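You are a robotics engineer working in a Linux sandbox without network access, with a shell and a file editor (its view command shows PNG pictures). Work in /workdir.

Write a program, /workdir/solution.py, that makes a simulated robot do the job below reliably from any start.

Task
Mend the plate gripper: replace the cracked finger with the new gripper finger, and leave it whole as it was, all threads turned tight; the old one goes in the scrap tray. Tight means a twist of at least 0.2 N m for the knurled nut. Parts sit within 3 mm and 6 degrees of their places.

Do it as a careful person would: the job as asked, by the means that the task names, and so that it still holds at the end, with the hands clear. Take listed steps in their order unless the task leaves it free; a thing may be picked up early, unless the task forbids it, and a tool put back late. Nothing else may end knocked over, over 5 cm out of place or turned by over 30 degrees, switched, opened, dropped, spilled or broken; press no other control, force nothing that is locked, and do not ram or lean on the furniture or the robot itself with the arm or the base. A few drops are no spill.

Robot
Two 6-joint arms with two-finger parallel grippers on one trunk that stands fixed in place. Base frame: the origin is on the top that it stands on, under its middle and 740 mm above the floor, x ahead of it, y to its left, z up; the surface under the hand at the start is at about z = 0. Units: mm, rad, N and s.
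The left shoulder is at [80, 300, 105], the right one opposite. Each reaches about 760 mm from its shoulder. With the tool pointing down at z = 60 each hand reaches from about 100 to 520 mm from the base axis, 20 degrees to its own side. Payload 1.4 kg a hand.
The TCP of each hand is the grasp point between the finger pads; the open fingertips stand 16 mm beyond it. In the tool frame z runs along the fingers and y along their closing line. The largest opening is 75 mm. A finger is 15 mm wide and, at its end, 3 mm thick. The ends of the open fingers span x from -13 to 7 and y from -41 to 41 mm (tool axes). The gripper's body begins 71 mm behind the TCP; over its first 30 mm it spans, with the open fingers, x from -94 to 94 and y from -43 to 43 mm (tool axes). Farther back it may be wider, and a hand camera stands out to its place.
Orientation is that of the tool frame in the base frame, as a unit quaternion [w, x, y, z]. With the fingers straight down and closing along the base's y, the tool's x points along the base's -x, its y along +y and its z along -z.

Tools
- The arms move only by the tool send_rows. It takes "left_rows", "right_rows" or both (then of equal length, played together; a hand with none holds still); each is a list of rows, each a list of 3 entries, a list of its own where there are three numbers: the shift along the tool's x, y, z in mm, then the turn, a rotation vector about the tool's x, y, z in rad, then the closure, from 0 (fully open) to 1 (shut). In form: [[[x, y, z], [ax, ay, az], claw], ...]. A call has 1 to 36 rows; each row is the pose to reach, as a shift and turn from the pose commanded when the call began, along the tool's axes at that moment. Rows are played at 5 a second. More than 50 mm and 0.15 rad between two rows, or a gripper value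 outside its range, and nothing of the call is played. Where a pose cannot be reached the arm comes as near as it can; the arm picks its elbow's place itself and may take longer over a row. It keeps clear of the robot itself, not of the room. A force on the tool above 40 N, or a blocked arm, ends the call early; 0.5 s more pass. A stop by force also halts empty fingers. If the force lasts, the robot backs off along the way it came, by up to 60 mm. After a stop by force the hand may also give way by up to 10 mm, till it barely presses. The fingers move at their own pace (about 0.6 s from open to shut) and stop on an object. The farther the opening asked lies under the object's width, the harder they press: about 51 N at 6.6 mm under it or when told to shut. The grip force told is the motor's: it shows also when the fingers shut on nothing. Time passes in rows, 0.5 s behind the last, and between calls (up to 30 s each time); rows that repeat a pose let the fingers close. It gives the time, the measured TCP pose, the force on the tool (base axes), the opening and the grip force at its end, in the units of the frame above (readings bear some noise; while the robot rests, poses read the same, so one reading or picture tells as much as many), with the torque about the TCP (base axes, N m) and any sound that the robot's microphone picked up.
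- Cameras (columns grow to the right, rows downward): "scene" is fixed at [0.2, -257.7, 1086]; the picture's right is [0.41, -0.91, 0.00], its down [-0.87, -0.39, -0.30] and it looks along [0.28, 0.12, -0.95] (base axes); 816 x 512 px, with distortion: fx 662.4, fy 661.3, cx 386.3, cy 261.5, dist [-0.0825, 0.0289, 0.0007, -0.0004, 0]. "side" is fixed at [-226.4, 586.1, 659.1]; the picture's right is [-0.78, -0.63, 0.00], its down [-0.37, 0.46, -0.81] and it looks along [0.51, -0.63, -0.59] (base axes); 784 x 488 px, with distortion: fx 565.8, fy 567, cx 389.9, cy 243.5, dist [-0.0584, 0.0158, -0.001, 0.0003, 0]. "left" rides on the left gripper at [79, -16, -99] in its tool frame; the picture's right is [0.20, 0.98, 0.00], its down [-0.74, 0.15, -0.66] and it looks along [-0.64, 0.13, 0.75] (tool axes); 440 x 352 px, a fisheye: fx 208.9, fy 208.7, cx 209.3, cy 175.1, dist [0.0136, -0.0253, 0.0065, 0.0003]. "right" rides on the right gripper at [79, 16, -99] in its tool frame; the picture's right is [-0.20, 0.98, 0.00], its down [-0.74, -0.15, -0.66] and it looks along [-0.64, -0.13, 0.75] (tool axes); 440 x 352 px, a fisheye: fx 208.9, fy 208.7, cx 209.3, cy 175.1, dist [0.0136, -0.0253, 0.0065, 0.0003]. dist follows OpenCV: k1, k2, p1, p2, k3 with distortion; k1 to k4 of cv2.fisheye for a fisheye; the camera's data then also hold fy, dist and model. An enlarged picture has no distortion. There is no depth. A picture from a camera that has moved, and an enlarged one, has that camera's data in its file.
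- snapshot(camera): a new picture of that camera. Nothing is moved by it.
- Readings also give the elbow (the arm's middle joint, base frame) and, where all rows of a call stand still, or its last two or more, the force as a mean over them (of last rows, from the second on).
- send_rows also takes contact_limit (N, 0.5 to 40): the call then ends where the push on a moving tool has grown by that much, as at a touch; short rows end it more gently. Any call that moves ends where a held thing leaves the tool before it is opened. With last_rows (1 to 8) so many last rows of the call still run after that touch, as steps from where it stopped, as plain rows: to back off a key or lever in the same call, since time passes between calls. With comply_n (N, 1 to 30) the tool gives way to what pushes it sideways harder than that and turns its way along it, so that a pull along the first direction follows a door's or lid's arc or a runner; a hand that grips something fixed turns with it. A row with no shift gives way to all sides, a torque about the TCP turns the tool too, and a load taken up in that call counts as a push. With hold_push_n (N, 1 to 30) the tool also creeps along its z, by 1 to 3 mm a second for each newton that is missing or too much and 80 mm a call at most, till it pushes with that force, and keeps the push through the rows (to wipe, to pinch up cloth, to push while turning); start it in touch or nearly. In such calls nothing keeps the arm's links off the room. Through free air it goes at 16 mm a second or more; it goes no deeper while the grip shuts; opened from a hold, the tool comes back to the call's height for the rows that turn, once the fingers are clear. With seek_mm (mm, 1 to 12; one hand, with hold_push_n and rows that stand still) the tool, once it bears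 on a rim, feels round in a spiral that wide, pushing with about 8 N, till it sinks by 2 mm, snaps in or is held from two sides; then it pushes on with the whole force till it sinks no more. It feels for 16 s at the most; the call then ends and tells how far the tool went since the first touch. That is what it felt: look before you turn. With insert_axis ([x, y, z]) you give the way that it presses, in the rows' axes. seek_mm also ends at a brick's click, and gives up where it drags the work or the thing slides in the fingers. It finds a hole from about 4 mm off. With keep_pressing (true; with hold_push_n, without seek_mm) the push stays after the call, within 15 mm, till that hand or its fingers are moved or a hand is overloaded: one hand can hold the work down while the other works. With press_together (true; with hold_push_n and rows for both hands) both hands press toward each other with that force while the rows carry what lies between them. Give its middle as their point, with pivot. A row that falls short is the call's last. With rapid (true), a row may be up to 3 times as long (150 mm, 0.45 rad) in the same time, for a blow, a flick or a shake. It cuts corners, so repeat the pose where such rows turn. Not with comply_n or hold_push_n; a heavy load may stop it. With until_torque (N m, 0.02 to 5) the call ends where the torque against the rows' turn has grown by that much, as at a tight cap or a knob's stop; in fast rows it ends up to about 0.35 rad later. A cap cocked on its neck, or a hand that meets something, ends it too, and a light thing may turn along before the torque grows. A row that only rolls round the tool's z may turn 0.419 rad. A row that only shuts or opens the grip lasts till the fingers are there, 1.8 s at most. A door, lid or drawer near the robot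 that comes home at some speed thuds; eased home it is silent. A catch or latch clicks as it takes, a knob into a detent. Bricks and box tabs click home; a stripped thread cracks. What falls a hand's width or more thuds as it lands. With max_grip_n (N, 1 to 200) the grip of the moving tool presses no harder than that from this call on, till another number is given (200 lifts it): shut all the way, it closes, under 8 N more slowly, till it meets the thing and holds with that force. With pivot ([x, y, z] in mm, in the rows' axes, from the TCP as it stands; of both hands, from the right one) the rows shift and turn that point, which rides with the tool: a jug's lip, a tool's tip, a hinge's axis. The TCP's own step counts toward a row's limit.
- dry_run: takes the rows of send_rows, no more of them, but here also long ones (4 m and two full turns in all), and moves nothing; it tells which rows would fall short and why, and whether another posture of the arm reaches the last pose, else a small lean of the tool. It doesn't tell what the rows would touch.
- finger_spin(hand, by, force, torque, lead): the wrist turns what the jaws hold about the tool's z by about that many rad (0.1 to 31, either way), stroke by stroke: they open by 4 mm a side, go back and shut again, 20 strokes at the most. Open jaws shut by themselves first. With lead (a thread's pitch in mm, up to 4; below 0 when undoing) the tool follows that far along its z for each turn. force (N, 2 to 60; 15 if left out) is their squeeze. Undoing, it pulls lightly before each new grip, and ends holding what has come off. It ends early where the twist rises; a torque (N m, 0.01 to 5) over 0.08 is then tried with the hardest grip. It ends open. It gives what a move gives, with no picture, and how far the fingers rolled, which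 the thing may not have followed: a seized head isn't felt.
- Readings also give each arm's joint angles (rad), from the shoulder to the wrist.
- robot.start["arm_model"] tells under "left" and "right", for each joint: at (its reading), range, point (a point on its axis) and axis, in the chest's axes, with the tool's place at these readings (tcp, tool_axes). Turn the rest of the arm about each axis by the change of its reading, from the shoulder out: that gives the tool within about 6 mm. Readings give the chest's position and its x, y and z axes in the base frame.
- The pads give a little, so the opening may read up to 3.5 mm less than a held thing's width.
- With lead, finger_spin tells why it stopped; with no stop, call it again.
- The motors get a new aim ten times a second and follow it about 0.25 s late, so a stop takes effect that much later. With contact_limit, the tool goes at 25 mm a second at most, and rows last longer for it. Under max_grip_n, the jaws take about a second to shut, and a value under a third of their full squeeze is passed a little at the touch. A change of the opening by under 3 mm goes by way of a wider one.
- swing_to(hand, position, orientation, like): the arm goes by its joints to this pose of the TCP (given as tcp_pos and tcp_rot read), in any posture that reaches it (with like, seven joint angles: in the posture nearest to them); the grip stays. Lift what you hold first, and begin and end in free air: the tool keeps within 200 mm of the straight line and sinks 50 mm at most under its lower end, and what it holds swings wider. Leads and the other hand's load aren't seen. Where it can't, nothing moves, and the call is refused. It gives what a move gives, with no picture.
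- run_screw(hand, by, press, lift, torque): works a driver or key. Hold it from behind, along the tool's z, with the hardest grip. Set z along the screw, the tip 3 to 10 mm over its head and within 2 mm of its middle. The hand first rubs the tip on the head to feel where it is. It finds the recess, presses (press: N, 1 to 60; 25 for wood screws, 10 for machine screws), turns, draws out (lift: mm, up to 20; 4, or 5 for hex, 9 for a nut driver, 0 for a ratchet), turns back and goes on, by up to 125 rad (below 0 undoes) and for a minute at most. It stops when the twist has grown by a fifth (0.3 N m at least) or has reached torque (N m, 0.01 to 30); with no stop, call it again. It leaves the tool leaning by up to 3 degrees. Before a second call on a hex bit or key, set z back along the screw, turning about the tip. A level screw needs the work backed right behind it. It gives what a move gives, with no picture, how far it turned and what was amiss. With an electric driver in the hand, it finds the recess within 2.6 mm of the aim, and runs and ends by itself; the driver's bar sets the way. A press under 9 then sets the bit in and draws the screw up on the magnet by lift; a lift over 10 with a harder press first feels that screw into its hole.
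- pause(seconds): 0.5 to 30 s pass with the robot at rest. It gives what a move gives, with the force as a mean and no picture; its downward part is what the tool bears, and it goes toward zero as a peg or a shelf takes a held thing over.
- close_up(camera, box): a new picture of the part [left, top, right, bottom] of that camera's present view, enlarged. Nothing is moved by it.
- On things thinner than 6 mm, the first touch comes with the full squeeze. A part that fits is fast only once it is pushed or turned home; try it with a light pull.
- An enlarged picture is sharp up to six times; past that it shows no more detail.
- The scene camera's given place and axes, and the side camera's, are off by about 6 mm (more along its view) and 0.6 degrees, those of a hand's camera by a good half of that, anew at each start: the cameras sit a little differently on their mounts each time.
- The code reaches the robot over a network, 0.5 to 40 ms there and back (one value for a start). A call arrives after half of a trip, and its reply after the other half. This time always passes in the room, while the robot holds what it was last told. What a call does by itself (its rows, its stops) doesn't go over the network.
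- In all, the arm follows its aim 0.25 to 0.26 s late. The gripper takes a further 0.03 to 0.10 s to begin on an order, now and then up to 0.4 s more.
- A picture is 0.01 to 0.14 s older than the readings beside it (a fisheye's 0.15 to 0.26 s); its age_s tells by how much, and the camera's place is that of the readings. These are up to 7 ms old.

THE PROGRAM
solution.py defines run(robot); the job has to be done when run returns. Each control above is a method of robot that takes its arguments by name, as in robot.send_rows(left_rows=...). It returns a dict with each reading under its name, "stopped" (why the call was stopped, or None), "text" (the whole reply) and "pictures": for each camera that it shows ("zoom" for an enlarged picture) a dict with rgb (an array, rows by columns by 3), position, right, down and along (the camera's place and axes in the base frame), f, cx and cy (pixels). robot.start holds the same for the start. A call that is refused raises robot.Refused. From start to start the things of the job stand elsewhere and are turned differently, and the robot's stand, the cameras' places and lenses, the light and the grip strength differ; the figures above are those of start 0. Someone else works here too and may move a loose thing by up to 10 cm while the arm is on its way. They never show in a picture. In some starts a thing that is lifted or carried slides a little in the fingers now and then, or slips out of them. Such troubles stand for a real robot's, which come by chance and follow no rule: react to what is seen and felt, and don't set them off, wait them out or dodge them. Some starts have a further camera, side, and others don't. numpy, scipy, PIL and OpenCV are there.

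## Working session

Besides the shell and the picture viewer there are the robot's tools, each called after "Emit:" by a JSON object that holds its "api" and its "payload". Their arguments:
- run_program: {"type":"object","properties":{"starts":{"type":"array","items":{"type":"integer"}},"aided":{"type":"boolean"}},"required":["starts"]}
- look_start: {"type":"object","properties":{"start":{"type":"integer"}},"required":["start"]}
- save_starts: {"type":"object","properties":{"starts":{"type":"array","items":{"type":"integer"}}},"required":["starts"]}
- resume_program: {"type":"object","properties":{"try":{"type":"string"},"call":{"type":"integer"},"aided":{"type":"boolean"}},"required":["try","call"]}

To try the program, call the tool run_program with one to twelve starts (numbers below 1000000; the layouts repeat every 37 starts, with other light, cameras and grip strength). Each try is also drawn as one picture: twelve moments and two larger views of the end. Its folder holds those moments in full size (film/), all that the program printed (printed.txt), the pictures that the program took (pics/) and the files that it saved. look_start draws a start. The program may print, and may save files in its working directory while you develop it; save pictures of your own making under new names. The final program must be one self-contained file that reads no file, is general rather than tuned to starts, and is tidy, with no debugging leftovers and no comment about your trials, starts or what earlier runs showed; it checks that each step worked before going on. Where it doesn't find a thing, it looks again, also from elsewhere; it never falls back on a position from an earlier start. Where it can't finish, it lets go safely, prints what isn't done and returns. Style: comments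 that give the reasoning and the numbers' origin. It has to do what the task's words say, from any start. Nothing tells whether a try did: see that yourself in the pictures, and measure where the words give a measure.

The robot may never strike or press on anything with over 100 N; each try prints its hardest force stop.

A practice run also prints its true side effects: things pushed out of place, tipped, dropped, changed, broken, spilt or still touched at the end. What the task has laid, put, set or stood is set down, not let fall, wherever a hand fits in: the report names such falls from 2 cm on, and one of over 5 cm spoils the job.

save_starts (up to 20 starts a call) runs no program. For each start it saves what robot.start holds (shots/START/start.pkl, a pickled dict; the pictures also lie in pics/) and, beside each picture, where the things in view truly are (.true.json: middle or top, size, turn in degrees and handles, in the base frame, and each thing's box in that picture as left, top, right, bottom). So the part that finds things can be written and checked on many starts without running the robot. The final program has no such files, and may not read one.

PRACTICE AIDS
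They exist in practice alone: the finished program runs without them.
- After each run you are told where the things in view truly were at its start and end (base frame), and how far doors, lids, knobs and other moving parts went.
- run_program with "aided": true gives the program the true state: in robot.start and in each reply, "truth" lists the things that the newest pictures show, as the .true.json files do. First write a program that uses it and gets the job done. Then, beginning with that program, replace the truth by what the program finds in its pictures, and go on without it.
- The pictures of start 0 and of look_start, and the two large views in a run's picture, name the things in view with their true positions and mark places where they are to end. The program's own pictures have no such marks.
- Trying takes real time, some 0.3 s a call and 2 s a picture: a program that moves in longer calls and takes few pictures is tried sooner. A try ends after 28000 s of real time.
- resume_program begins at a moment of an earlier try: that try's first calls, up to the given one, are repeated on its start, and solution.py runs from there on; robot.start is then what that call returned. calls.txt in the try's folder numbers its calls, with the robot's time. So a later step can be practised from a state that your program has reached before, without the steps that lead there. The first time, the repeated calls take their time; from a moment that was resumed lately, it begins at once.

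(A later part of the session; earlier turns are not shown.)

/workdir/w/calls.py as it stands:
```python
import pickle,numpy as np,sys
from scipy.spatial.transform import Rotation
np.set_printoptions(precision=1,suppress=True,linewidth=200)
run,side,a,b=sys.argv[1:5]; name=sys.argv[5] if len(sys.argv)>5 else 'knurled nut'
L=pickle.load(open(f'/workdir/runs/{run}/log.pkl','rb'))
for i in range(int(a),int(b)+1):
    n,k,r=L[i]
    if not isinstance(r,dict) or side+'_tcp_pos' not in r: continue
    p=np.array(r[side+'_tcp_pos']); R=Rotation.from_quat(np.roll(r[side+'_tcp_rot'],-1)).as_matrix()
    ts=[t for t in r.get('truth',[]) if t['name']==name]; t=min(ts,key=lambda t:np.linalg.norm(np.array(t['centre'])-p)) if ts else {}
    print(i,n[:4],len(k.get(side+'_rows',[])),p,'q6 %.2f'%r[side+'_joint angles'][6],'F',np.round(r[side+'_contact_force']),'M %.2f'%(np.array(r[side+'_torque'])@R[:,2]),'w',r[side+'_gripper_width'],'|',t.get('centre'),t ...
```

Emit:
{"api": "run_program", "payload": {"starts": [3,6,21,22,24,28,36,1,2,4], "aided": true}}

```text
start 3: the program ran to its end; ended at 966 s after 580 calls; force stops 0; side effects: none; picture: runs/034_start3/film.png
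truly, at the start (base frame, mm): gripper finger middle [379.0, 34.0, 42.0], turned -135.0 degrees; finger clamp middle [343.0, 70.0, 52.0], turned 45.0 degrees; gripper finger middle [576.0, 91.0, 23.0], turned 43.0 degrees; finger clamp middle [425.0, 152.0, 52.0], turned 45.0 degrees; knurled nut middle [335.0, 78.0, 65.0], turned 45.0 degrees; knurled nut middle [417.0, 160.0, 65.0], turned 45.0 degrees; cracked finger middle [461.0, 116.0, 42.0], turned 45.0 degrees; scrap top [218.0, 27.0, 4.0], turned 62.0 degrees; leaflet middle [453.0, 511.0, 133.0], turned 32.0 degrees; spares rest middle [575.0, 92.0, 9.0], turned 43.0 degrees; scrap tray middle [218.0, 27.0, 15.0], turned 62.0 degrees
truly, at the end (base frame, mm): gripper finger middle [379.0, 34.0, 42.0], turned -135.0 degrees; finger clamp middle [343.0, 70.0, 52.0], turned 45.0 degrees; gripper finger middle [460.0, 116.0, 42.0], turned 44.0 degrees; finger clamp middle [425.0, 152.0, 52.0], turned 44.0 degrees; knurled nut middle [335.0, 78.0, 65.0], turned 23.0 degrees; knurled nut middle [417.0, 160.0, 65.0], turned -32.0 degrees; cracked finger middle [215.0, 34.0, 10.0], turned 64.0 degrees; scrap top [218.0, 27.0, 4.0], turned 62.0 degrees; leaflet middle [453.0, 514.0, 133.0], turned 31.0 degrees; scrap tray middle [218.0, 27.0, 15.0], turned 62.0 degrees; spares rest middle [575.0, 92.0, 9.0], turned 43.0 degrees
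Not done: the other knurled nut is not known to be tight

start 6: the program ran to its end; ended at 857 s after 516 calls; force stops 0; side effects: none; picture: runs/034_start6/film.png
truly, at the start (base frame, mm): gripper finger middle [257.0, 8.0, 42.0], turned 90.0 degrees; finger clamp middle [307.0, 8.0, 52.0], turned -90.0 degrees; gripper finger middle [388.0, -216.0, 23.0], turned -97.0 degrees; finger clamp middle [307.0, -108.0, 52.0], turned -90.0 degrees; knurled nut middle [318.0, 8.0, 65.0], turned -90.0 degrees; knurled nut middle [318.0, -108.0, 65.0], turned -90.0 degrees; cracked finger middle [257.0, -108.0, 42.0], turned -90.0 degrees; scrap top [305.0, 167.0, 4.0], turned -107.0 degrees; spares rest middle [390.0, -216.0, 9.0], turned -97.0 degrees; scrap tray middle [305.0, 167.0, 15.0], turned -107.0 degrees; leaflet middle [600.0, -250.0, 133.0], turned -85.0 degrees
truly, at the end (base frame, mm): gripper finger middle [257.0, 8.0, 42.0], turned 90.0 degrees; finger clamp middle [307.0, 8.0, 52.0], turned -90.0 degrees; gripper finger middle [257.0, -108.0, 42.0], turned -90.0 degrees; finger clamp middle [307.0, -108.0, 52.0], turned -89.0 degrees; knurled nut middle [318.0, 8.0, 65.0], turned -111.0 degrees; knurled nut middle [318.0, -108.0, 65.0], turned 66.0 degrees; cracked finger middle [305.0, 174.0, 10.0], turned -107.0 degrees; scrap top [308.0, 175.0, 4.0], turned -107.0 degrees; scrap tray middle [308.0, 175.0, 15.0], turned -107.0 degrees; spares rest middle [390.0, -216.0, 9.0], turned -97.0 degrees
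The plate gripper is mended.

start 21: the program ran to its end; ended at 697 s after 415 calls; force stops 0; side effects: none; picture: runs/034_start21/film.png
truly, at the start (base frame, mm): gripper finger middle [157.0, -42.0, 42.0], turned 90.0 degrees; finger clamp middle [207.0, -42.0, 52.0], turned -90.0 degrees; gripper finger middle [312.0, -261.0, 23.0], turned -103.0 degrees; finger clamp middle [207.0, -158.0, 52.0], turned -90.0 degrees; knurled nut middle [218.0, -42.0, 65.0], turned -90.0 degrees; knurled nut middle [218.0, -158.0, 65.0], turned -90.0 degrees; cracked finger middle [157.0, -158.0, 42.0], turned -90.0 degrees; scrap top [191.0, 141.0, 4.0], turned -60.0 degrees; leaflet middle [529.0, -362.0, 133.0], turned -92.0 degrees; spares rest middle [314.0, -261.0, 9.0], turned -103.0 degrees; scrap tray middle [191.0, 141.0, 15.0], turned -60.0 degrees
truly, at the end (base frame, mm): gripper finger middle [157.0, -42.0, 42.0], turned 90.0 degrees; finger clamp middle [207.0, -42.0, 52.0], turned -90.0 degrees; gripper finger middle [156.0, -158.0, 42.0], turned -90.0 degrees; finger clamp middle [207.0, -158.0, 52.0], turned -90.0 degrees; knurled nut middle [218.0, -42.0, 65.0], turned -111.0 degrees; knurled nut middle [218.0, -158.0, 65.0], turned 82.0 degrees; cracked finger middle [195.0, 132.0, 10.0], turned -59.0 degrees; scrap top [194.0, 134.0, 4.0], turned -60.0 degrees; spares rest middle [314.0, -261.0, 9.0], turned -103.0 degrees; scrap tray middle [194.0, 134.0, 15.0], turned -60.0 degrees; leaflet middle [529.0, -362.0, 133.0], turned -92.0 degrees
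The plate gripper is mended.

start 22: the program ran to its end; ended at 879 s after 546 calls; force stops 0; side effects: none; picture: runs/034_start22/film.png
truly, at the start (base frame, mm): gripper finger middle [207.0, 8.0, 42.0], turned 90.0 degrees; finger clamp middle [257.0, 8.0, 52.0], turned -90.0 degrees; gripper finger middle [275.0, -216.0, 23.0], turned -90.0 degrees; finger clamp middle [257.0, -108.0, 52.0], turned -90.0 degrees; knurled nut middle [268.0, 8.0, 65.0], turned -90.0 degrees; knurled nut middle [268.0, -108.0, 65.0], turned -90.0 degrees; cracked finger middle [207.0, -108.0, 42.0], turned -90.0 degrees; scrap top [242.0, 148.0, 4.0], turned -76.0 degrees; leaflet middle [528.0, -241.0, 133.0], turned -102.0 degrees; spares rest middle [276.0, -216.0, 9.0], turned -90.0 degrees; scrap tray middle [242.0, 148.0, 15.0], turned -76.0 degrees
truly, at the end (base frame, mm): gripper finger middle [207.0, 8.0, 42.0], turned 90.0 degrees; finger clamp middle [257.0, 8.0, 52.0], turned -90.0 degrees; gripper finger middle [206.0, -108.0, 42.0], turned -90.0 degrees; finger clamp middle [257.0, -108.0, 52.0], turned -90.0 degrees; knurled nut middle [268.0, 8.0, 65.0], turned -111.0 degrees; knurled nut middle [268.0, -108.0, 65.0], turned 64.0 degrees; cracked finger middle [241.0, 149.0, 10.0], turned -75.0 degrees; scrap top [242.0, 141.0, 4.0], turned -76.0 degrees; spares rest middle [276.0, -216.0, 9.0], turned -90.0 degrees; scrap tray middle [242.0, 141.0, 15.0], turned -76.0 degrees
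The plate gripper is mended.

start 24: the program ran to its end; ended at 744 s after 424 calls; force stops 0; side effects: none; picture: runs/034_start24/film.png
truly, at the start (base frame, mm): gripper finger middle [207.0, 58.0, 42.0], turned 90.0 degrees; finger clamp middle [257.0, 58.0, 52.0], turned -90.0 degrees; gripper finger middle [199.0, -123.0, 23.0], turned -91.0 degrees; finger clamp middle [257.0, -58.0, 52.0], turned -90.0 degrees; knurled nut middle [268.0, 58.0, 65.0], turned -90.0 degrees; knurled nut middle [268.0, -58.0, 65.0], turned -90.0 degrees; cracked finger middle [207.0, -58.0, 42.0], turned -90.0 degrees; scrap top [289.0, 208.0, 4.0], turned -113.0 degrees; leaflet middle [433.0, -341.0, 133.0], turned -94.0 degrees; scrap tray middle [289.0, 208.0, 15.0], turned -113.0 degrees; spares rest middle [201.0, -123.0, 9.0], turned -91.0 degrees
truly, at the end (base frame, mm): gripper finger middle [207.0, 58.0, 42.0], turned 90.0 degrees; finger clamp middle [257.0, 58.0, 52.0], turned -90.0 degrees; gripper finger middle [206.0, -58.0, 42.0], turned -90.0 degrees; finger clamp middle [257.0, -58.0, 52.0], turned -91.0 degrees; knurled nut middle [268.0, 58.0, 65.0], turned -112.0 degrees; knurled nut middle [268.0, -58.0, 65.0], turned 81.0 degrees; cracked finger middle [288.0, 212.0, 10.0], turned -112.0 degrees; scrap top [292.0, 216.0, 4.0], turned -113.0 degrees; leaflet middle [433.0, -341.0, 133.0], turned -94.0 degrees; scrap tray middle [292.0, 216.0, 15.0], turned -113.0 degrees; spares rest middle [201.0, -123.0, 9.0], turned -91.0 degrees
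The plate gripper is mended.

start 28: the program ran to its end; ended at 406 s after 220 calls; force stops 0; side effects: none; picture: runs/034_start28/film.png
truly, at the start (base frame, mm): gripper finger middle [157.0, 158.0, 42.0], turned 90.0 degrees; finger clamp middle [207.0, 158.0, 52.0], turned -90.0 degrees; gripper finger middle [167.0, -82.0, 23.0], turned -120.0 degrees; finger clamp middle [207.0, 42.0, 52.0], turned -90.0 degrees; knurled nut middle [218.0, 158.0, 65.0], turned -90.0 degrees; knurled nut middle [218.0, 42.0, 65.0], turned -90.0 degrees; cracked finger middle [157.0, 42.0, 42.0], turned -90.0 degrees; scrap top [262.0, 303.0, 4.0], turned -94.0 degrees; scrap tray middle [262.0, 303.0, 15.0], turned -94.0 degrees; leaflet middle [453.0, -179.0, 133.0], turned -100.0 degrees; spares rest middle [169.0, -83.0, 9.0], turned -120.0 degrees
truly, at the end (base frame, mm): gripper finger middle [157.0, 158.0, 42.0], turned 90.0 degrees; finger clamp middle [207.0, 158.0, 52.0], turned -90.0 degrees; gripper finger middle [161.0, -99.0, 16.0], turned 32.0 degrees; finger clamp middle [436.0, 207.0, 5.0], turned -89.0 degrees; knurled nut middle [218.0, 158.0, 65.0], turned -90.0 degrees; knurled nut middle [266.0, -37.0, 9.0], turned 85.0 degrees; cracked finger middle [259.0, 303.0, 10.0], turned -93.0 degrees; scrap top [261.0, 295.0, 4.0], turned -94.0 degrees; scrap tray middle [261.0, 295.0, 15.0], turned -94.0 degrees
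Not done: the new finger is not fitted; the clamp is not fitted; the knurled nut is not kn

start 36: the program ran to its end; ended at 789 s after 459 calls; force stops 0; side effects: none; picture: runs/034_start36/film.png
truly, at the start (base frame, mm): gripper finger middle [157.0, 8.0, 42.0], turned 90.0 degrees; finger clamp middle [207.0, 8.0, 52.0], turned -90.0 degrees; gripper finger middle [223.0, -233.0, 23.0], turned -90.0 degrees; finger clamp middle [207.0, -108.0, 52.0], turned -90.0 degrees; knurled nut middle [218.0, 8.0, 65.0], turned -90.0 degrees; knurled nut middle [218.0, -108.0, 65.0], turned -90.0 degrees; cracked finger middle [157.0, -108.0, 42.0], turned -90.0 degrees; scrap top [237.0, 180.0, 4.0], turned -73.0 degrees; spares rest middle [224.0, -233.0, 9.0], turned -90.0 degrees; leaflet middle [451.0, -390.0, 133.0], turned -96.0 degrees; scrap tray middle [237.0, 180.0, 15.0], turned -73.0 degrees
truly, at the end (base frame, mm): gripper finger middle [157.0, 8.0, 42.0], turned 90.0 degrees; finger clamp middle [207.0, 8.0, 52.0], turned -90.0 degrees; gripper finger middle [157.0, -108.0, 42.0], turned -90.0 degrees; finger clamp middle [207.0, -108.0, 52.0], turned -91.0 degrees; knurled nut middle [218.0, 8.0, 65.0], turned -111.0 degrees; knurled nut middle [218.0, -108.0, 65.0], turned 39.0 degrees; cracked finger middle [237.0, 177.0, 10.0], turned -73.0 degrees; scrap top [239.0, 172.0, 4.0], turned -73.0 degrees; spares rest middle [224.0, -233.0, 9.0], turned -90.0 degrees; leaflet middle [451.0, -390.0, 133.0], turned -96.0 degrees; scrap tray middle [239.0, 172.0, 15.0], turned -73.0 degrees
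The plate gripper is mended.

start 1: the program ran to its end; ended at 812 s after 496 calls; force stops 0; side effects: none; picture: runs/034_start1/film.png
truly, at the start (base frame, mm): gripper finger middle [257.0, 8.0, 42.0], turned 90.0 degrees; finger clamp middle [307.0, 8.0, 52.0], turned -90.0 degrees; gripper finger middle [302.0, -218.0, 23.0], turned -97.0 degrees; finger clamp middle [307.0, -108.0, 52.0], turned -90.0 degrees; knurled nut middle [318.0, 8.0, 65.0], turned -90.0 degrees; knurled nut middle [318.0, -108.0, 65.0], turned -90.0 degrees; cracked finger middle [257.0, -108.0, 42.0], turned -90.0 degrees; scrap top [211.0, 155.0, 4.0], turned -112.0 degrees; spares rest middle [304.0, -219.0, 9.0], turned -97.0 degrees; leaflet middle [600.0, -306.0, 133.0], turned -93.0 degrees; scrap tray middle [211.0, 155.0, 15.0], turned -112.0 degrees
truly, at the end (base frame, mm): gripper finger middle [257.0, 8.0, 42.0], turned 90.0 degrees; finger clamp middle [307.0, 8.0, 52.0], turned -90.0 degrees; gripper finger middle [256.0, -108.0, 42.0], turned -90.0 degrees; finger clamp middle [307.0, -108.0, 52.0], turned -91.0 degrees; knurled nut middle [318.0, 8.0, 65.0], turned -111.0 degrees; knurled nut middle [318.0, -108.0, 65.0], turned -134.0 degrees; cracked finger middle [206.0, 153.0, 10.0], turned -112.0 degrees; scrap top [209.0, 147.0, 4.0], turned -112.0 degrees; scrap tray middle [209.0, 147.0, 15.0], turned -112.0 degrees; spares rest middle [304.0, -219.0, 9.0], turned -97.0 degrees
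The plate gripper is mended.

start 2: the program ran to its end; ended at 69 s after 24 calls; force stops 0; side effects: none; picture: runs/034_start2/film.png
truly, at the start (base frame, mm): gripper finger middle [257.0, 108.0, 42.0], turned 90.0 degrees; finger clamp middle [307.0, 108.0, 52.0], turned -90.0 degrees; gripper finger middle [241.0, -104.0, 23.0], turned -102.0 degrees; finger clamp middle [307.0, -8.0, 52.0], turned -90.0 degrees; knurled nut middle [318.0, 108.0, 65.0], turned -90.0 degrees; knurled nut middle [318.0, -8.0, 65.0], turned -90.0 degrees; cracked finger middle [257.0, -8.0, 42.0], turned -90.0 degrees; scrap top [298.0, 275.0, 4.0], turned -107.0 degrees; scrap tray middle [298.0, 275.0, 15.0], turned -107.0 degrees; leaflet middle [595.0, -216.0, 133.0], turned -96.0 degrees; spares rest middle [242.0, -104.0, 9.0], turned -102.0 degrees
truly, at the end (base frame, mm): gripper finger middle [257.0, 108.0, 42.0], turned 90.0 degrees; finger clamp middle [307.0, 108.0, 52.0], turned -90.0 degrees; gripper finger middle [241.0, -104.0, 23.0], turned -102.0 degrees; finger clamp middle [307.0, -8.0, 52.0], turned -90.0 degrees; knurled nut middle [318.0, 108.0, 65.0], turned -90.0 degrees; knurled nut middle [318.0, -8.0, 65.0], turned -90.0 degrees; cracked finger middle [257.0, -8.0, 42.0], turned -90.0 degrees; scrap top [298.0, 275.0, 4.0], turned -107.0 degrees; scrap tray middle [298.0, 275.0, 15.0], turned -107.0 degrees
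Not done: the cracked finger is not in the tray; the new finger is not fitted; the clamp i

start 4: the program ran to its end; ended at 688 s after 411 calls; force stops 0; side effects: none; picture: runs/034_start4/film.png
truly, at the start (base frame, mm): gripper finger middle [257.0, 8.0, 42.0], turned 90.0 degrees; finger clamp middle [307.0, 8.0, 52.0], turned -90.0 degrees; gripper finger middle [196.0, -202.0, 23.0], turned -117.0 degrees; finger clamp middle [307.0, -108.0, 52.0], turned -90.0 degrees; knurled nut middle [318.0, 8.0, 65.0], turned -90.0 degrees; knurled nut middle [318.0, -108.0, 65.0], turned -90.0 degrees; cracked finger middle [257.0, -108.0, 42.0], turned -90.0 degrees; scrap top [217.0, 131.0, 4.0], turned -81.0 degrees; leaflet middle [555.0, -344.0, 133.0], turned -78.0 degrees; spares rest middle [197.0, -203.0, 9.0], turned -117.0 degrees; scrap tray middle [217.0, 131.0, 15.0], turned -81.0 degrees
truly, at the end (base frame, mm): gripper finger middle [257.0, 8.0, 42.0], turned 90.0 degrees; finger clamp middle [307.0, 8.0, 52.0], turned -90.0 degrees; gripper finger middle [256.0, -108.0, 42.0], turned -89.0 degrees; finger clamp middle [307.0, -108.0, 52.0], turned -91.0 degrees; knurled nut middle [318.0, 8.0, 65.0], turned -111.0 degrees; knurled nut middle [318.0, -108.0, 65.0], turned 77.0 degrees; cracked finger middle [212.0, 129.0, 10.0], turned -81.0 degrees; scrap top [217.0, 131.0, 4.0], turned -81.0 degrees; spares rest middle [197.0, -203.0, 9.0], turned -117.0 degrees; scrap tray middle [217.0, 131.0, 15.0], turned -81.0 degrees
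The plate gripper is mended.
```

```bash
cd /workdir; python3 w/sm.py 034 | cut -c1-420; grep -h undone runs/034_*/trace.txt | sed 's/array//g' | cut -c1-220 | uniq
```

```text
===== 034_start1
survey  t=0
undo_nut  t=43.9
set_aside nut t=233.3 r
set_aside clamp t=246.7 r
scrap  t=278.1 l
put_on new finger t=329.5 r lo[-0.0 -0.3 23.8] lo[-0.1 0.0 0.5] se[-0.0 0.4 0.5]
put_on clamp t=400.2 r lo!FALSE[0.8 1.1 28.5]
set_aside clamp t=452.7 r
put_on clamp t=465.7 r lo[0.9 -0.1 15.0] lo[-1.1 -0.1 1.6] se[-0.4 -0.3 1.0]
put_on nut t=504.2 r lo[-0.1 0.2 6.8] se[-0.0 0.1 7.1]
do_up_nut  t=547.2 T0.08 h5.6 T0.06 h5.0 T0.06 h4.4 T0.06 h3.8 T0.07 h3.2 T0.04 h2.6 T0.08 h2.0 T0.03 h1.4 T0.00 h0.8 T0.11 h0.2 T0.44 h0.1 T0.48 h0.1 se[0.2 0.1 0.5]
check_other_nut  t=777.4 T0.31 h0.0
stand_down  t=798.7 |  undone : ([([10.66, 10.52, 0.61, -0.01, -0.01, 0.01]), ([ 1.26, 19.18, -0.58, 0. , -0. , 0. ])], ([328.4, -88.4, 0. ]), float64(0.3)) | The plate gripper is mended. | t 812.4 | calls 496 cpu 113
===== 034_start2
survey  t=0 | !! Trouble the new finger was not found in survey survey t 20.0 | Stopped: the new finger was not found
stand_down  t=20.0 |  undone : ([([0., 0., 0., 0., 0., 0.]), ([0., 0., 0., 0., 0., 0.])], ([322.1, -15.4, 0. ]), float64(0.6)) |  undone : ([([0., 0., 0., 0., 0., 0.]), ([0., 0., 0., 0., 0., 0.])], ([322.1, -15.4, 0. ]), float64(0.6)) | Not done: the cracked finger is not in the tray; the new finger is not fitted; the clamp is not fitted; the nut is not known to be tight; the other nut is not known to be | t 20.0 | c
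===== 034_start21
survey  t=0
undo_nut  t=29.9
set_aside nut t=208.5 r
set_aside clamp t=222.4 r
scrap  t=262.2 r
put_on new finger t=297.4 r {039 loc 0.54} lo[0.1 -0.1 25.6] lo[-0.0 -0.0 0.5] se[-0.1 0.2 -0.0]
put_on clamp t=351.9 r lo[0.4 -0.2 15.6] lo[-0.8 0.4 1.2] se[-0.2 0.3 0.3]
put_on nut t=394.6 r lo[0.7 1.6 7.0] se[-0.1 -0.0 7.4]
do_up_nut  t=433.4 T-0.01 h5.6 T0.05 h5.0 T-0.01 h4.4 T-0.01 h3.8 T0.07 h3.2 T0.03 h2.6 T0.02 h2.0 T0.03 h1.4 T0.06 h0.8 T0.11 h0.2 T0.41 h0.1 T0.45 h0.1 se[0.1 0.1 0.6]
check_other_nut  t=663.4 T0.31 h0.0
stand_down  t=685.0 |  undone : ([([ 4.63, -3.07, -3.38, -0. , -0.02, -0. ]), ([0., 0., 0., 0., 0., 0.])], ([ 216.2, -164.3, 0. ]), float64(-0.1)) | The plate gripper is mended. | t 697.3 | calls 415 cpu 82
===== 034_start22
survey  t=0
undo_nut  t=46.0
set_aside nut t=223.5 r
set_aside clamp t=237.5 r
scrap  t=273.7 l
put_on new finger t=330.6 r lo[-0.2 0.8 27.0] lo[-0.0 0.2 0.1] se[-0.0 0.3 0.2]
put_on clamp t=384.2 r lo[-0.1 0.1 15.7] lo!FALSE[0.6 0.1 8.7]
set_aside clamp t=451.7 r
put_on clamp t=465.5 r lo[-0.3 0.5 14.8] lo!FALSE[0.7 -0.0 8.7]
set_aside clamp t=521.8 r
put_on clamp t=535.6 r lo[0.1 -0.4 16.6] lo[0.0 -0.3 2.0] se[-0.5 -0.2 0.8]
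put_on nut t=572.8 r lo[0.2 0.8 5.9] se[0.1 0.0 6.9]
do_up_nut  t=616.1 T0.03 h5.6 T0.05 h5.0 T0.03 h4.4 T0.06 h3.8 T-0.00 h3.2 T0.02 h2.6 T0.03 h2.0 T0.05 h1.4 T0.03 h0.8 T0.13 h0.2 T0.44 h0.1 T0.44 h0.1 se[0.1 0.0 0.5]
check_other_nut  t=845.3 T0.31 h0.0
stand_down  t=866.6 |  undone : ([([-29.46, -6.59, 1.9 , 0. , -0. , -0. ]), ([-2.17, -2.65, -2.13, -0. , -0. , -0. ])], ([ 259.4, -115.2, 0. ]), float64(-0.7)) | The plate gripper is mended. | t 879.1 | calls 546 cpu 122
===== 034_start24
survey  t=0
undo_nut  t=35.4
set_aside nut t=222.3 r {019 loc 0.49} {020 loc 0.49} {022 loc 0.46} {023 loc 0.46}
set_aside clamp t=236.8 r
scrap  t=273.9 l
put_on new finger t=327.2 r lo[0.7 -0.2 23.8] lo[-0.3 -0.3 -1.3] se[-0.2 0.2 0.5]
put_on clamp t=379.8 r lo[0.6 0.1 13.9] lo[-0.3 0.3 0.7] se[-0.4 0.2 0.7]
put_on nut t=427.2 r lo[-0.1 0.5 6.0] se[0.0 -0.0 6.5]
do_up_nut  t=470.9 T-0.01 h5.6 T0.04 h5.0 T0.06 h4.4 T0.08 h3.9 T0.10 h3.3 T0.02 h2.7 T-0.02 h2.1 T0.03 h1.5 T0.05 h1.0 T-0.01 h0.4 T0.42 h0.1 T0.44 h0.1 se[0.1 0.0 -0.3]
check_other_nut  t=700.2 T0.33 h0.0
stand_down  t=737.7 |  undone : ([([ -5.54, -20.58, -0.44, -0.01, 0. , -0.01]), ([ 7.01, -14.27, -1.1 , 0.01, -0.01, -0. ])], ([277.4, -72.1, 0. ]), float64(-0.1)) | The plate gripper is mended. | t 743.7 | calls 424 cpu 104
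===== 034_start28
survey  t=0
undo_nut  t=33.6
set_aside nut t=233.6 r {017 loc 0.45} {018 loc 0.45} {020 loc 0.44} {021 loc 0.44} {022 meanut 0.48}
set_aside clamp t=248.5 l
scrap  t=304.5 l
put_on new finger t=348.3 l |  [208] 375.8, ['row 10 (left hand): left the tool | !! Lost new finger in insert send t 376.6
review new finger t=376.6 |  find_part new finger : (True, (([204., -80., 15.]), ([ -35., 110., -111.])), ([161.0, -99.0, 16.0], 32.0, 90))
put_on new finger t=385.5 | !! Trouble the new finger lies the wrong way up in put_on put_on t 385.5 | Stopped: the new finger lies the wrong way up
stand_down  t=385.5 |  undone : ([([17.73, -4.94, 1.26, -0.01, 0. , 0.01]), ([16.05, 0.12, -1.51, 0. , -0.01, -0. ])], ([229.4, 40.9, 0. ]), float64(0.4)) |  undone : ([([17.73, -4.94, 1.26, -0.01, 0. , 0.01]), ([16.05, 0.12, -1.51, 0. , -0.01, -0. ])], ([229.4, 40.9, 0. ]), float64(0.4)) | Not done: the new finger is not fitted; the clamp is not fitted; the nut is not known to be tight; the other nut is not known to
===== 034_start3
survey  t=0
undo_nut  t=28.9 |  [112] 227.9, ['row 18 (left hand): left the tool | !! Lost None in undo_nut check_grip t 232.7
review  t=232.7
undo_nut  t=244.5 |  [136] 272.0, ['row 10 (left hand): left the tool | !! Lost None in undo_nut check_grip t 276.6
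review  t=276.6
undo_nut  t=287.4 |  [160] 316.1, ['row 18 (left hand): left the tool | !! Lost None in undo_nut check_grip t 320.7
review  t=320.7
undo_nut  t=332.5 {044 meanut 0.53}
set_aside nut t=377.2 l
set_aside clamp t=390.4 l
scrap  t=423.8 l |  [246] 445.6, ['row 9 (left hand): left the tool | !! Lost cracked finger in scrap send t 446.4
review cracked finger t=446.4 |  find_part cracked finger : (True, (([459., 108., 37.]), ([ -6., 4., 163.])), ([458.0, 101.0, 38.0], 73.0, 6))
scrap  t=457.6 l {073 meacrack 0.54} {076 loc 0.54} {077 loc 0.54} {078 meacrack 0.56}
put_on new finger t=539.6 l lo[-0.5 -0.7 28.9] {099 loc 0.53} {100 loc 0.53} lo[-0.9 -1.8 -0.3] se[-0.2 -0.1 -0.2]
put_on clamp t=607.6 l lo[-0.1 0.3 13.8] lo[0.3 -0.1 1.3] se[0.1 -0.0 0.9]
put_on nut t=649.8 l lo[-1.6 -0.0 7.6] se[0.0 -0.1 5.2]
do_up_nut  t=685.5 T0.04 h5.7 T0.08 h5.3 T0.03 h4.8 T0.01 h4.3 T0.03 h3.8 T0.03 h3.4 T-0.02 h2.9 T0.01 h2.4 T0.03 h2.0 T0.04 h1.5 T0.00 h1.0 T0.09 h0.5 T0.20 h0.1 T0.39 h0.1 T0.46 h0.1 {141 meanut 0.50} se[0.0 0.1 0.3]
check_other_nut  t=934.8 T0.12 h0.0
stand_down  t=955.4 |  undone : ([([0., 0., 0., 0., 0., 0.]), ([-3.32, 8.03, 0.83, 0. , -0.01, -0.01])], ([417.6, 166.4, 0. ]), float64(135.0)) |  undone : ([([0., 0., 0., 0., 0., 0.]), ([-3.32, 8.03, 0.83, 0. , -0.01, -0.01])], ([417.6, 166.4, 0. ]), float64(135.0)) | Not done: the other nut is not known to be tight | t 965.7 | calls 580 cpu 181
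===== 034_start36
survey  t=0
undo_nut  t=31.3
set_aside nut t=244.7 r {019 loc 0.44} {020 loc 0.44} {022 loc 0.47} {023 loc 0.47}
set_aside clamp t=260.2 r
scrap  t=294.9 l
put_on new finger t=349.2 r lo[0.0 0.3 23.2] lo[0.6 -0.2 0.5] se[0.6 0.3 -0.1]
put_on clamp t=411.9 r lo[0.2 0.5 16.3] lo[-0.7 -0.2 0.7] se[-0.7 -0.1 1.1]
put_on nut t=469.6 r {079 loc 0.47} {080 loc 0.47} {082 loc 0.36} {083 loc 0.36} {085 loc 0.41} {086 loc 0.41} lo[0.7 -0.6 5.8] se[0.3 0.1 6.8]
do_up_nut  t=527.2 T0.00 h5.6 T0.03 h5.0 T0.02 h4.4 T0.05 h3.8 T0.01 h3.2 T0.02 h2.6 T-0.03 h2.0 T0.03 h1.4 T0.02 h0.8 T0.10 h0.2 T0.41 h0.1 T0.43 h0.1 se[-0.0 -0.0 -0.6]
check_other_nut  t=753.8 T0.33 h0.0
stand_down  t=775.4 |  undone : ([([-2.54, -8.31, 0.84, -0.01, -0. , 0.01]), ([-19.7 , -2.35, 0.33, 0. , -0. , 0.01])], ([ 205. , -111.7, 0. ]), float64(-0.1)) | The plate gripper is mended. | t 789.0 | calls 459 cpu 132
===== 034_start4
survey  t=0
undo_nut  t=29.7
set_aside nut t=205.7 r {017 loc 0.48} {018 loc 0.48} {020 loc 0.44} {021 loc 0.44}
set_aside clamp t=220.1 r
scrap  t=252.1 r {038 meascrap 0.54}
put_on new finger t=292.4 r lo[0.4 0.0 25.2] lo[0.2 0.2 0.0] se[0.1 0.3 -0.0]
put_on clamp t=332.9 r lo[0.8 -0.0 16.0] lo[-0.4 -0.1 0.8] se[-0.3 -0.1 0.6]
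put_on nut t=379.9 r lo[-0.2 0.1 6.7] se[-0.1 0.1 7.2]
do_up_nut  t=423.0 T0.01 h5.6 T0.03 h5.0 T0.08 h4.4 T0.03 h3.8 T0.05 h3.2 T-0.02 h2.6 T0.04 h2.0 T-0.00 h1.4 T0.00 h0.8 T0.08 h0.2 T0.41 h0.1 T0.41 h0.1 se[0.1 -0.0 0.8]
check_other_nut  t=653.5 T0.32 h0.0
stand_down  t=675.0 |  undone : ([([ 3.14, -0.13, 2.06, -0. , -0.01, -0. ]), ([0., 0., 0., 0., 0., 0.])], ([ 325. , -108.2, 0. ]), float64(0.0)) | The plate gripper is mended. | t 688.1 | calls 411 cpu 84
===== 034_start6
survey  t=0
undo_nut  t=48.2
set_aside nut t=225.5 r {017 loc 0.47} {018 loc 0.47} {020 loc 0.49} {021 loc 0.49}
set_aside clamp t=239.8 r
scrap  t=272.0 l {038 meascrap 0.51}
put_on new finger t=328.6 r lo!FALSE[-1.1 1.9 33.4]
set_aside new finger t=388.9 r
put_on new finger t=403.2 r | !! Lost new finger in pick send t 417.7
review new finger t=417.7 |  [243] 418.4, ['row 1 (right hand): left the tool |  find_part new finger : (True, (([ 319., -356., 5.]), ([ 0., -0., 2.])), ([326.0, -356.0, 6.0], -88.0, 0))
put_on new finger t=423.6 r lo[-0.1 -0.1 25.4] lo[0.4 -0.2 0.9] se[0.4 0.0 0.7]
put_on clamp t=501.7 r lo[-0.1 0.5 14.6] lo[-0.7 0.7 1.4] se[-0.3 0.1 0.7]
put_on nut t=542.1 r lo[0.0 0.7 6.1] se[-0.2 0.1 6.9]
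do_up_nut  t=591.1 T0.02 h5.6 T0.05 h5.0 T0.02 h4.4 T0.00 h3.8 T0.01 h3.2 T0.02 h2.6 T0.06 h2.0 T-0.03 h1.4 T0.03 h0.8 T0.11 h0.2 T0.43 h0.1 T0.43 h0.1 se[0.1 0.2 0.4]
check_other_nut  t=822.9 T0.31 h0.0
stand_down  t=843.8 |  undone : ([([-6.38, -5.83, 0.83, -0.01, -0.01, 0. ]), ([-11.29, 0.39, -1.27, 0. , -0.01, 0.01])], ([ 312.8, -108.1, 0. ]), float64(-0.1)) | The plate gripper is mended. | t 857.0 | calls 516 cpu 139
  undone : ([([10.66, 10.52,  0.61, -0.01, -0.01,  0.01]), ([ 1.26, 19.18, -0.58,  0.  , -0.  ,  0.  ])], ([328.4, -88.4,   0. ]), np.float64(0.3))
  undone : ([([0., 0., 0., 0., 0., 0.]), ([0., 0., 0., 0., 0., 0.])], ([322.1, -15.4,   0. ]), np.float64(0.6))
  undone : ([([ 4.63, -3.07, -3.38, -0.  , -0.02, -0.  ]), ([0., 0., 0., 0., 0., 0.])], ([ 216.2, -164.3,    0. ]), np.float64(-0.1))
  undone : ([([-29.46,  -6.59,   1.9 ,   0.  ,  -0.  ,  -0.  ]), ([-2.17, -2.65, -2.13, -0.  , -0.  , -0.  ])], ([ 259.4, -115.2,    0. ]), np.float64(-0.7))
  undone : ([([ -5.54, -20.58,  -0.44,  -0.01,   0.  ,  -0.01]), ([  7.01, -14.27,  -1.1 ,   0.01,  -0.01,  -0.  ])], ([277.4, -72.1,   0. ]), np.float64(-0.1))
  undone : ([([17.73, -4.94,  1.26, -0.01,  0.  ,  0.01]), ([16.05,  0.12, -1.51,  0.  , -0.01, -0.  ])], ([229.4,  40.9,   0. ]), np.float64(0.4))
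  undone : ([([0., 0., 0., 0., 0., 0.]), ([-3.32,  8.03,  0.83,  0.  , -0.01, -0.01])], ([417.6, 166.4,   0. ]), np.float64(135.0))
  undone : ([([-2.54, -8.31,  0.84, -0.01, -0.  ,  0.01]), ([-19.7 ,  -2.35,   0.33,   0.  ,  -0.  ,   0.01])], ([ 205. , -111.7,    0. ]), np.float64(-0.1))
  undone : ([([ 3.14, -0.13,  2.06, -0.  , -0.01, -0.  ]), ([0., 0., 0., 0., 0., 0.])], ([ 325. , -108.2,    0. ]), np.float64(0.0))
  undone : ([([-6.38, -5.83,  0.83, -0.01, -0.01,  0.  ]), ([-11.29,   0.39,  -1.27,   0.  ,  -0.01,   0.01])], ([ 312.8, -108.1,    0. ]), np.float64(-0.1))
```

```bash
cd /workdir && python3 w/calls.py 034_start28 left 200 209 "gripper finger"; grep -B8 "left the tool" runs/034_start28/trace.txt | cut -c1-150; python3 w/calls.py 034_start3 left 238 247 "cracked finger"; grep -B6 "\[246\]" runs/034_start3/trace.txt | cut -c1-150;  python3 w/calls.py 034_start6 right 234 244 "gripper finger"; grep -B6 "\[243\]" runs/034_start6/trace.txt | cut -c1-150
```

```text
200 send 3 [168.2 -92.2  31.8] q6 0.64 F [-3.  8. -1.] M 0.10 w 35.9 | [167.0, -82.0, 23.0] -120.0   
201 send 3 [170.6 -94.4  29.7] q6 0.64 F [-5. 10. -1.] M -0.08 w 35.9 | [167.0, -82.0, 23.0] -120.0   
202 send 3 [168.3 -90.4  27.7] q6 0.65 F [ 2. -8.  1.] M 0.07 w 35.9 | [167.0, -82.0, 23.0] -120.0   
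203 send 3 [167.7 -90.1  27.9] q6 0.65 F [ 2. -5.  0.] M 0.04 w 19.3 | [169.0, -80.0, 23.0] -123.0 1  
204 send 6 [170.6 -92.4  43. ] q6 0.64 F [-0. -1. -4.] M -0.09 w 19.3 | [171.0, -84.0, 37.0] -123.0 1  
205 paus 0 [170.6 -92.5  43.1] q6 0.64 F [ 0. -2. -3.] M -0.09 w 19.3 | [171.0, -84.0, 37.0] -123.0 1  
208 send 16 [172.1 -35.6 105.2] q6 0.83 F [-1.  3. -1.] M -0.07 w 0.0 | [161.0, -99.0, 16.0] 32.0 90 row 10 held thing
209 swin 0 [172.4 -35.4 103.4] q6 0.82 F [-2.  3. -2.] M 0.07 w 0.0 | [161.0, -99.0, 16.0] 32.0 90  
> pick left new finger  t=348.3
   fit043 [192] locate  0.67/691 d [ 1.8 -1.8 -2.5] [-1.  -0.1  0.6]
   fit044 [192] measure new finger 0.65/175 d [1.9 0.2 1.3] [ 0.9 -0.3 -0.1]
   fit045 [196] locate  0.68/661 d [1.1 0.1 0.3] [-0.3 -0.4  0.1]
   fit046 [196] measure new finger 0.65/189 d [-0.7 -0.2  0.6] [ 0.2 -0.2 -0.1]
   fit047 [207] locate  0.67/630 d [0.3 1.7 0.5] [ 0.4 -0.1 -0.3]
   fit048 [207] measure new finger 0.85/198 d [-2.  -2.7  1.7] [-0.7  0.1 -3.2]
> insert left new finger  t=372.4
   [208] ('send_rows', 375.8, ['stopped in row 10 (left hand): the held thing left the tool; the commanded pose is now the measured one'])
238 send 3 [458.5 120.1  46.2] q6 -0.38 F [-5.  2. -0.] M 0.07 w 35.7 | [461.0, 116.0, 42.0] 45.0   
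239 send 3 [459.1 121.4  44.6] q6 -0.39 F [ 1. -1.  3.] M -0.07 w 35.7 | [461.0, 116.0, 42.0] 45.0   
240 send 3 [458.9 120.6  45.5] q6 -0.38 F [-1.  0. -2.] M 0.06 w 35.7 | [461.0, 116.0, 42.0] 45.0   
241 send 3 [459.  120.7  45.6] q6 -0.38 F [-4.  2. -0.] M 0.07 w 17.4 | [461.0, 116.0, 42.0] 45.0   
242 send 9 [458.6 121.8  83.4] q6 -0.39 F [-8.  3. -4.] M -0.08 w 17.4 | [460.0, 117.0, 80.0] 45.0 1  
243 paus 0 [458.5 121.8  83.5] q6 -0.39 F [-7.  3. -4.] M -0.05 w 17.4 | [460.0, 117.0, 80.0] 45.0 1  
246 send 20 [388.1  78.6 113.6] q6 -0.14 F [-7.  4. -1.] M -0.09 w 0.0 | [458.0, 101.0, 38.0] 73.0 6 row 9  held thing
247 swin 0 [391.4  81.1 113.7] q6 -0.15 F [ 2. -0.  1.] M 0.08 w 0.0 | [458.0, 101.0, 38.0] 73.0 6  
  plan cracked finger  10.00: ('left', 'final', array([164.,  62.,   4.]), 152, 'grip', array([-57.5,  -2. ,   8.4,  -3.1,   0. ,   0.4]))
> pick left cracked finger  t=423.8
   fit056 [235] locate  0.76/518 d [-2.5  4.2  0.5] [0.3 0.6 0.1]
   fit057 [235] measure cracked finger 0.67/92 d [-0.1 -0.  -0.5] [-0.2  0.3 -0. ]
   fit058 [245] locate  0.83/489 d [ 0.2 -0.3 -0.4] [-0.1 -0.   0.1]
   fit059 [245] measure cracked finger 0.79/121 d [-0.4  0.4 -0. ] [1.1 0.1 0.1]
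   [246] ('send_rows', 445.6, ['stopped in row 9 (left hand): the held thing left the tool; the commanded pose is now the measured one'])
234 paus 0 [ 324.5 -358.5   45.5] q6 -0.21 F [1. 1. 3.] M 0.08 w 36.5 | [323.0, -355.0, 6.0] -89.0   
236 send 3 [ 325.5 -358.6   37.3] q6 -0.21 F [-0. -0.  4.] M -0.07 w 36.5 | [323.0, -355.0, 6.0] -89.0   
237 send 5 [ 324.2 -358.6   15.7] q6 -0.21 F [ 1. -0.  4.] M -0.09 w 36.5 | [323.0, -355.0, 6.0] -89.0   
238 send 3 [ 324.6 -358.    16.2] q6 -0.21 F [ 7. -1.  1.] M -0.09 w 36.5 | [323.0, -355.0, 6.0] -89.0   
239 send 3 [ 327.6 -359.5   16.3] q6 -0.21 F [-0.  1. -4.] M -0.10 w 36.5 | [323.0, -355.0, 6.0] -89.0   
240 send 3 [ 326.4 -358.4   16.3] q6 -0.21 F [3. 0. 1.] M 0.08 w 36.5 | [323.0, -355.0, 6.0] -89.0   
241 send 3 [ 325.7 -358.    16.1] q6 -0.21 F [ 1. -0.  1.] M 0.05 w 17.2 | [323.0, -356.0, 6.0] -89.0   
242 send 6 [ 327.  -360.2   33.7] q6 -0.21 F [ 0.  1. -4.] M -0.11 w 0.3 | [326.0, -356.0, 6.0] -88.0   
243 send 6 [ 327.3 -359.7   33.3] q6 -0.21 F [-1.  0. -1.] M -0.00 w 0.3 | [326.0, -356.0, 6.0] -88.0  row 1  held thing
244 swin 0 [ 327.6 -359.2   33.5] q6 -0.21 F [-1.  0. -0.] M -0.02 w 0.3 | [326.0, -356.0, 6.0] -88.0   
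> put_on new finger t=403.2
  plan new finger  0.00: ('right', 'final', array([ 313., -108.,   37.]), 0, 'grip', array([-57.5,  -2. ,  16.2,   0. ,   3.1,   0. ]))
> pick right new finger  t=403.2
   fit065 [235] measure new finger 0.92/229 d [ 1.4  0.5 -0.6] [-0.1  0.4 -0.1]
!! Lost new finger in pick send t 417.7
> review new finger t=417.7
   [243] ('send_rows', 418.4, ['stopped in row 1 (right hand): the held thing left the tool; the commanded pose is now the measured one'])
```

```bash
cd /workdir && grep -E "swing|left the" runs/034_start3/trace.txt | cut -c1-110 | sed -n '9,24p'; tail -22 runs/034_start3/trace.txt | head -14 | cut -c1-120; python3 w/calls.py 034_start3 left 104 114;  python3 w/calls.py 034_start3 left 562 575
```

```text
    swing to -0.81: yaw -0.84 h 3.9 dz 1.0 M 0.11 w 25.4
    swing to -0.81: yaw -0.84 h 4.4 dz 0.9 M 0.15 w 24.9
    swing to -0.81: yaw -0.84 h 4.9 dz 0.9 M 0.12 w 25.6
    swing to -0.81: yaw -0.84 h 5.4 dz 0.8 M 0.12 w 25.7
   [112] ('send_rows', 227.9, ['stopped in row 18 (left hand): the held thing left the tool; the commanded pos
    swing to -0.81: yaw -1.06 h 5.9 dz 3.8 M 0.10 w 0.2
   [136] ('send_rows', 272.0, ['stopped in row 10 (left hand): the held thing left the tool; the commanded pos
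    swing to -0.81: yaw -2.42 h 6.2 dz 0.7 M 0.09 w 0.0
   [160] ('send_rows', 316.1, ['stopped in row 18 (left hand): the held thing left the tool; the commanded pos
    swing to -0.81: yaw -1.18 h 6.2 dz 5.4 M 0.05 w 0.0
    swing to -0.81: yaw -0.87 h 6.2 dz 1.7 M 0.69 w 23.1
    swing to -0.81: yaw -0.83 h 6.2 dz 5.0 M 0.05 w 25.6
    swing to -0.81: yaw -0.80 h 6.2 dz 4.6 M 0.10 w 25.6
   [246] ('send_rows', 445.6, ['stopped in row 9 (left hand): the held thing left the tool; the commanded pose
    swing to -3.95: yaw -3.93 h 6.2 dz -0.1 M -0.15 w 25.3
    swing to -3.95: yaw -3.93 h 5.7 dz -0.3 M -0.13 w 25.7
  tighten 0.38 inf: 0.39 h0.1
    swing to -1.06: yaw -1.02 h 0.1 dz -0.3 M -0.50 w 25.5
  tighten 0.38 inf: 0.46 h0.1
   fit140 [562] locate  0.79/572 d [ 1.2 -1.  -0.2] [0.6 0.  0.2]
   fit141 [562] measure knurled nut 0.50/50 d [0.  0.1 0.3] [-0.3  0.2  0.2]
  seated knurled nut: (np.True_, array([ 0.01,  0.14,  0.31, -0.01,  0.  ,  0.  ]), ([417.0, 160.0, 65.0], -32.0, 0))
> check_other_nut  t=934.8
  widest_stroke left: [-3.8 -1.1]
  widest_stroke right: [0 0]
   fit142 [566] locate  0.84/537 d [-1.   2.4 -2.5] [ 0.6  0.  -0.1]
   fit143 [569] locate  0.80/648 d [-0.4  0.4  0. ] [ 0.1  0.2 -0.1]
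   fit144 [569] measure other knurled nut 0.65/61 d [ 0.3 -0.1 -0. ] [-0.2 -0.2 26.6]
   fit145 [572] locate  0.80/505 d [ 0.4 -0.8  0. ] [-0.  -0.1  0.1]
    swing to -1.36: yaw -1.36 h 0.0 dz 0.0 M -0.24 w 25.1
104 send 18 [415.8 156.5  80.2] q6 1.74 F [7. 0. 0.] M 0.12 w 25.7 | [417.0, 160.0, 71.0] 1.0   
105 send 1 [415.8 157.4  79.6] q6 1.75 F [-4.  0.  0.] M -0.08 w 25.7 | [417.0, 160.0, 71.0] 2.0   
106 send 3 [415.8 157.5  79.5] q6 1.75 F [-3.  0. -1.] M 0.00 w 43.8 | [417.0, 160.0, 71.0] 2.0   
107 send 13 [417.2 159.7  84.8] q6 -1.10 F [ 9. -3.  1.] M -0.08 w 43.8 | [417.0, 160.0, 71.0] 2.0   
108 paus 0 [417.9 159.2  85. ] q6 -1.12 F [ 8. -2.  1.] M -0.06 w 43.8 | [417.0, 160.0, 71.0] 2.0   
110 send 3 [417.8 158.   81.6] q6 -1.12 F [ 8. -3.  2.] M -0.11 w 43.8 | [417.0, 160.0, 71.0] 2.0   
111 send 3 [417.2 158.   81.6] q6 -1.12 F [ 7. -3.  3.] M -0.06 w 25.5 | [417.0, 160.0, 71.0] 2.0   
112 send 18 [423.9 175.8  87.2] q6 1.51 F [-8.  1. -2.] M -0.04 w 0.2 | [417.0, 160.0, 71.0] 82.0  row 18 held thing
113 swin 0 [423.5 176.6  86.9] q6 1.49 F [-2.  1. -1.] M 0.10 w 0.2 | [417.0, 160.0, 71.0] 82.0   
114 send 1 [423.8 176.9  87. ] q6 1.49 F [-0.  0.  0.] M 0.01 w 0.2 | [417.0, 160.0, 71.0] 82.0   
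563 send 3 [416.1 157.3 107.3] q6 1.57 F [-0. -0. -4.] M -0.06 w 43.6 | [417.0, 160.0, 65.0] -32.0   
564 send 11 [333.1  75.5 101.3] q6 1.77 F [ 0. -1.  4.] M 0.09 w 43.6 | [335.0, 78.0, 65.0] 45.0   
565 paus 0 [333.1  75.6 101.1] q6 1.77 F [-1.  0.  3.] M 0.08 w 43.6 | [335.0, 78.0, 65.0] 45.0   
567 paus 0 [333.   75.4 101. ] q6 1.77 F [-0.  0.  2.] M 0.09 w 43.6 | [335.0, 78.0, 65.0] 45.0   
570 send 6 [334.4  75.3  75.5] q6 1.76 F [-1. -0.  3.] M -0.06 w 43.6 | [335.0, 78.0, 65.0] 45.0   
571 paus 0 [334.5  75.3  75.3] q6 1.76 F [ 0. -0.  3.] M -0.07 w 43.6 | [335.0, 78.0, 65.0] 45.0   
573 send 4 [333.7  76.2  74.6] q6 1.62 F [-6.  3. -1.] M -0.10 w 43.6 | [335.0, 78.0, 65.0] 45.0   
574 send 3 [333.3  76.3  74.6] q6 1.61 F [-9.  2. -0.] M -0.15 w 25.1 | [335.0, 78.0, 65.0] 45.0   
575 send 3 [332.4  75.1  74.6] q6 1.53 F [-5.  4.  0.] M -0.24 w 25.1 | [335.0, 78.0, 65.0] 40.0   
```

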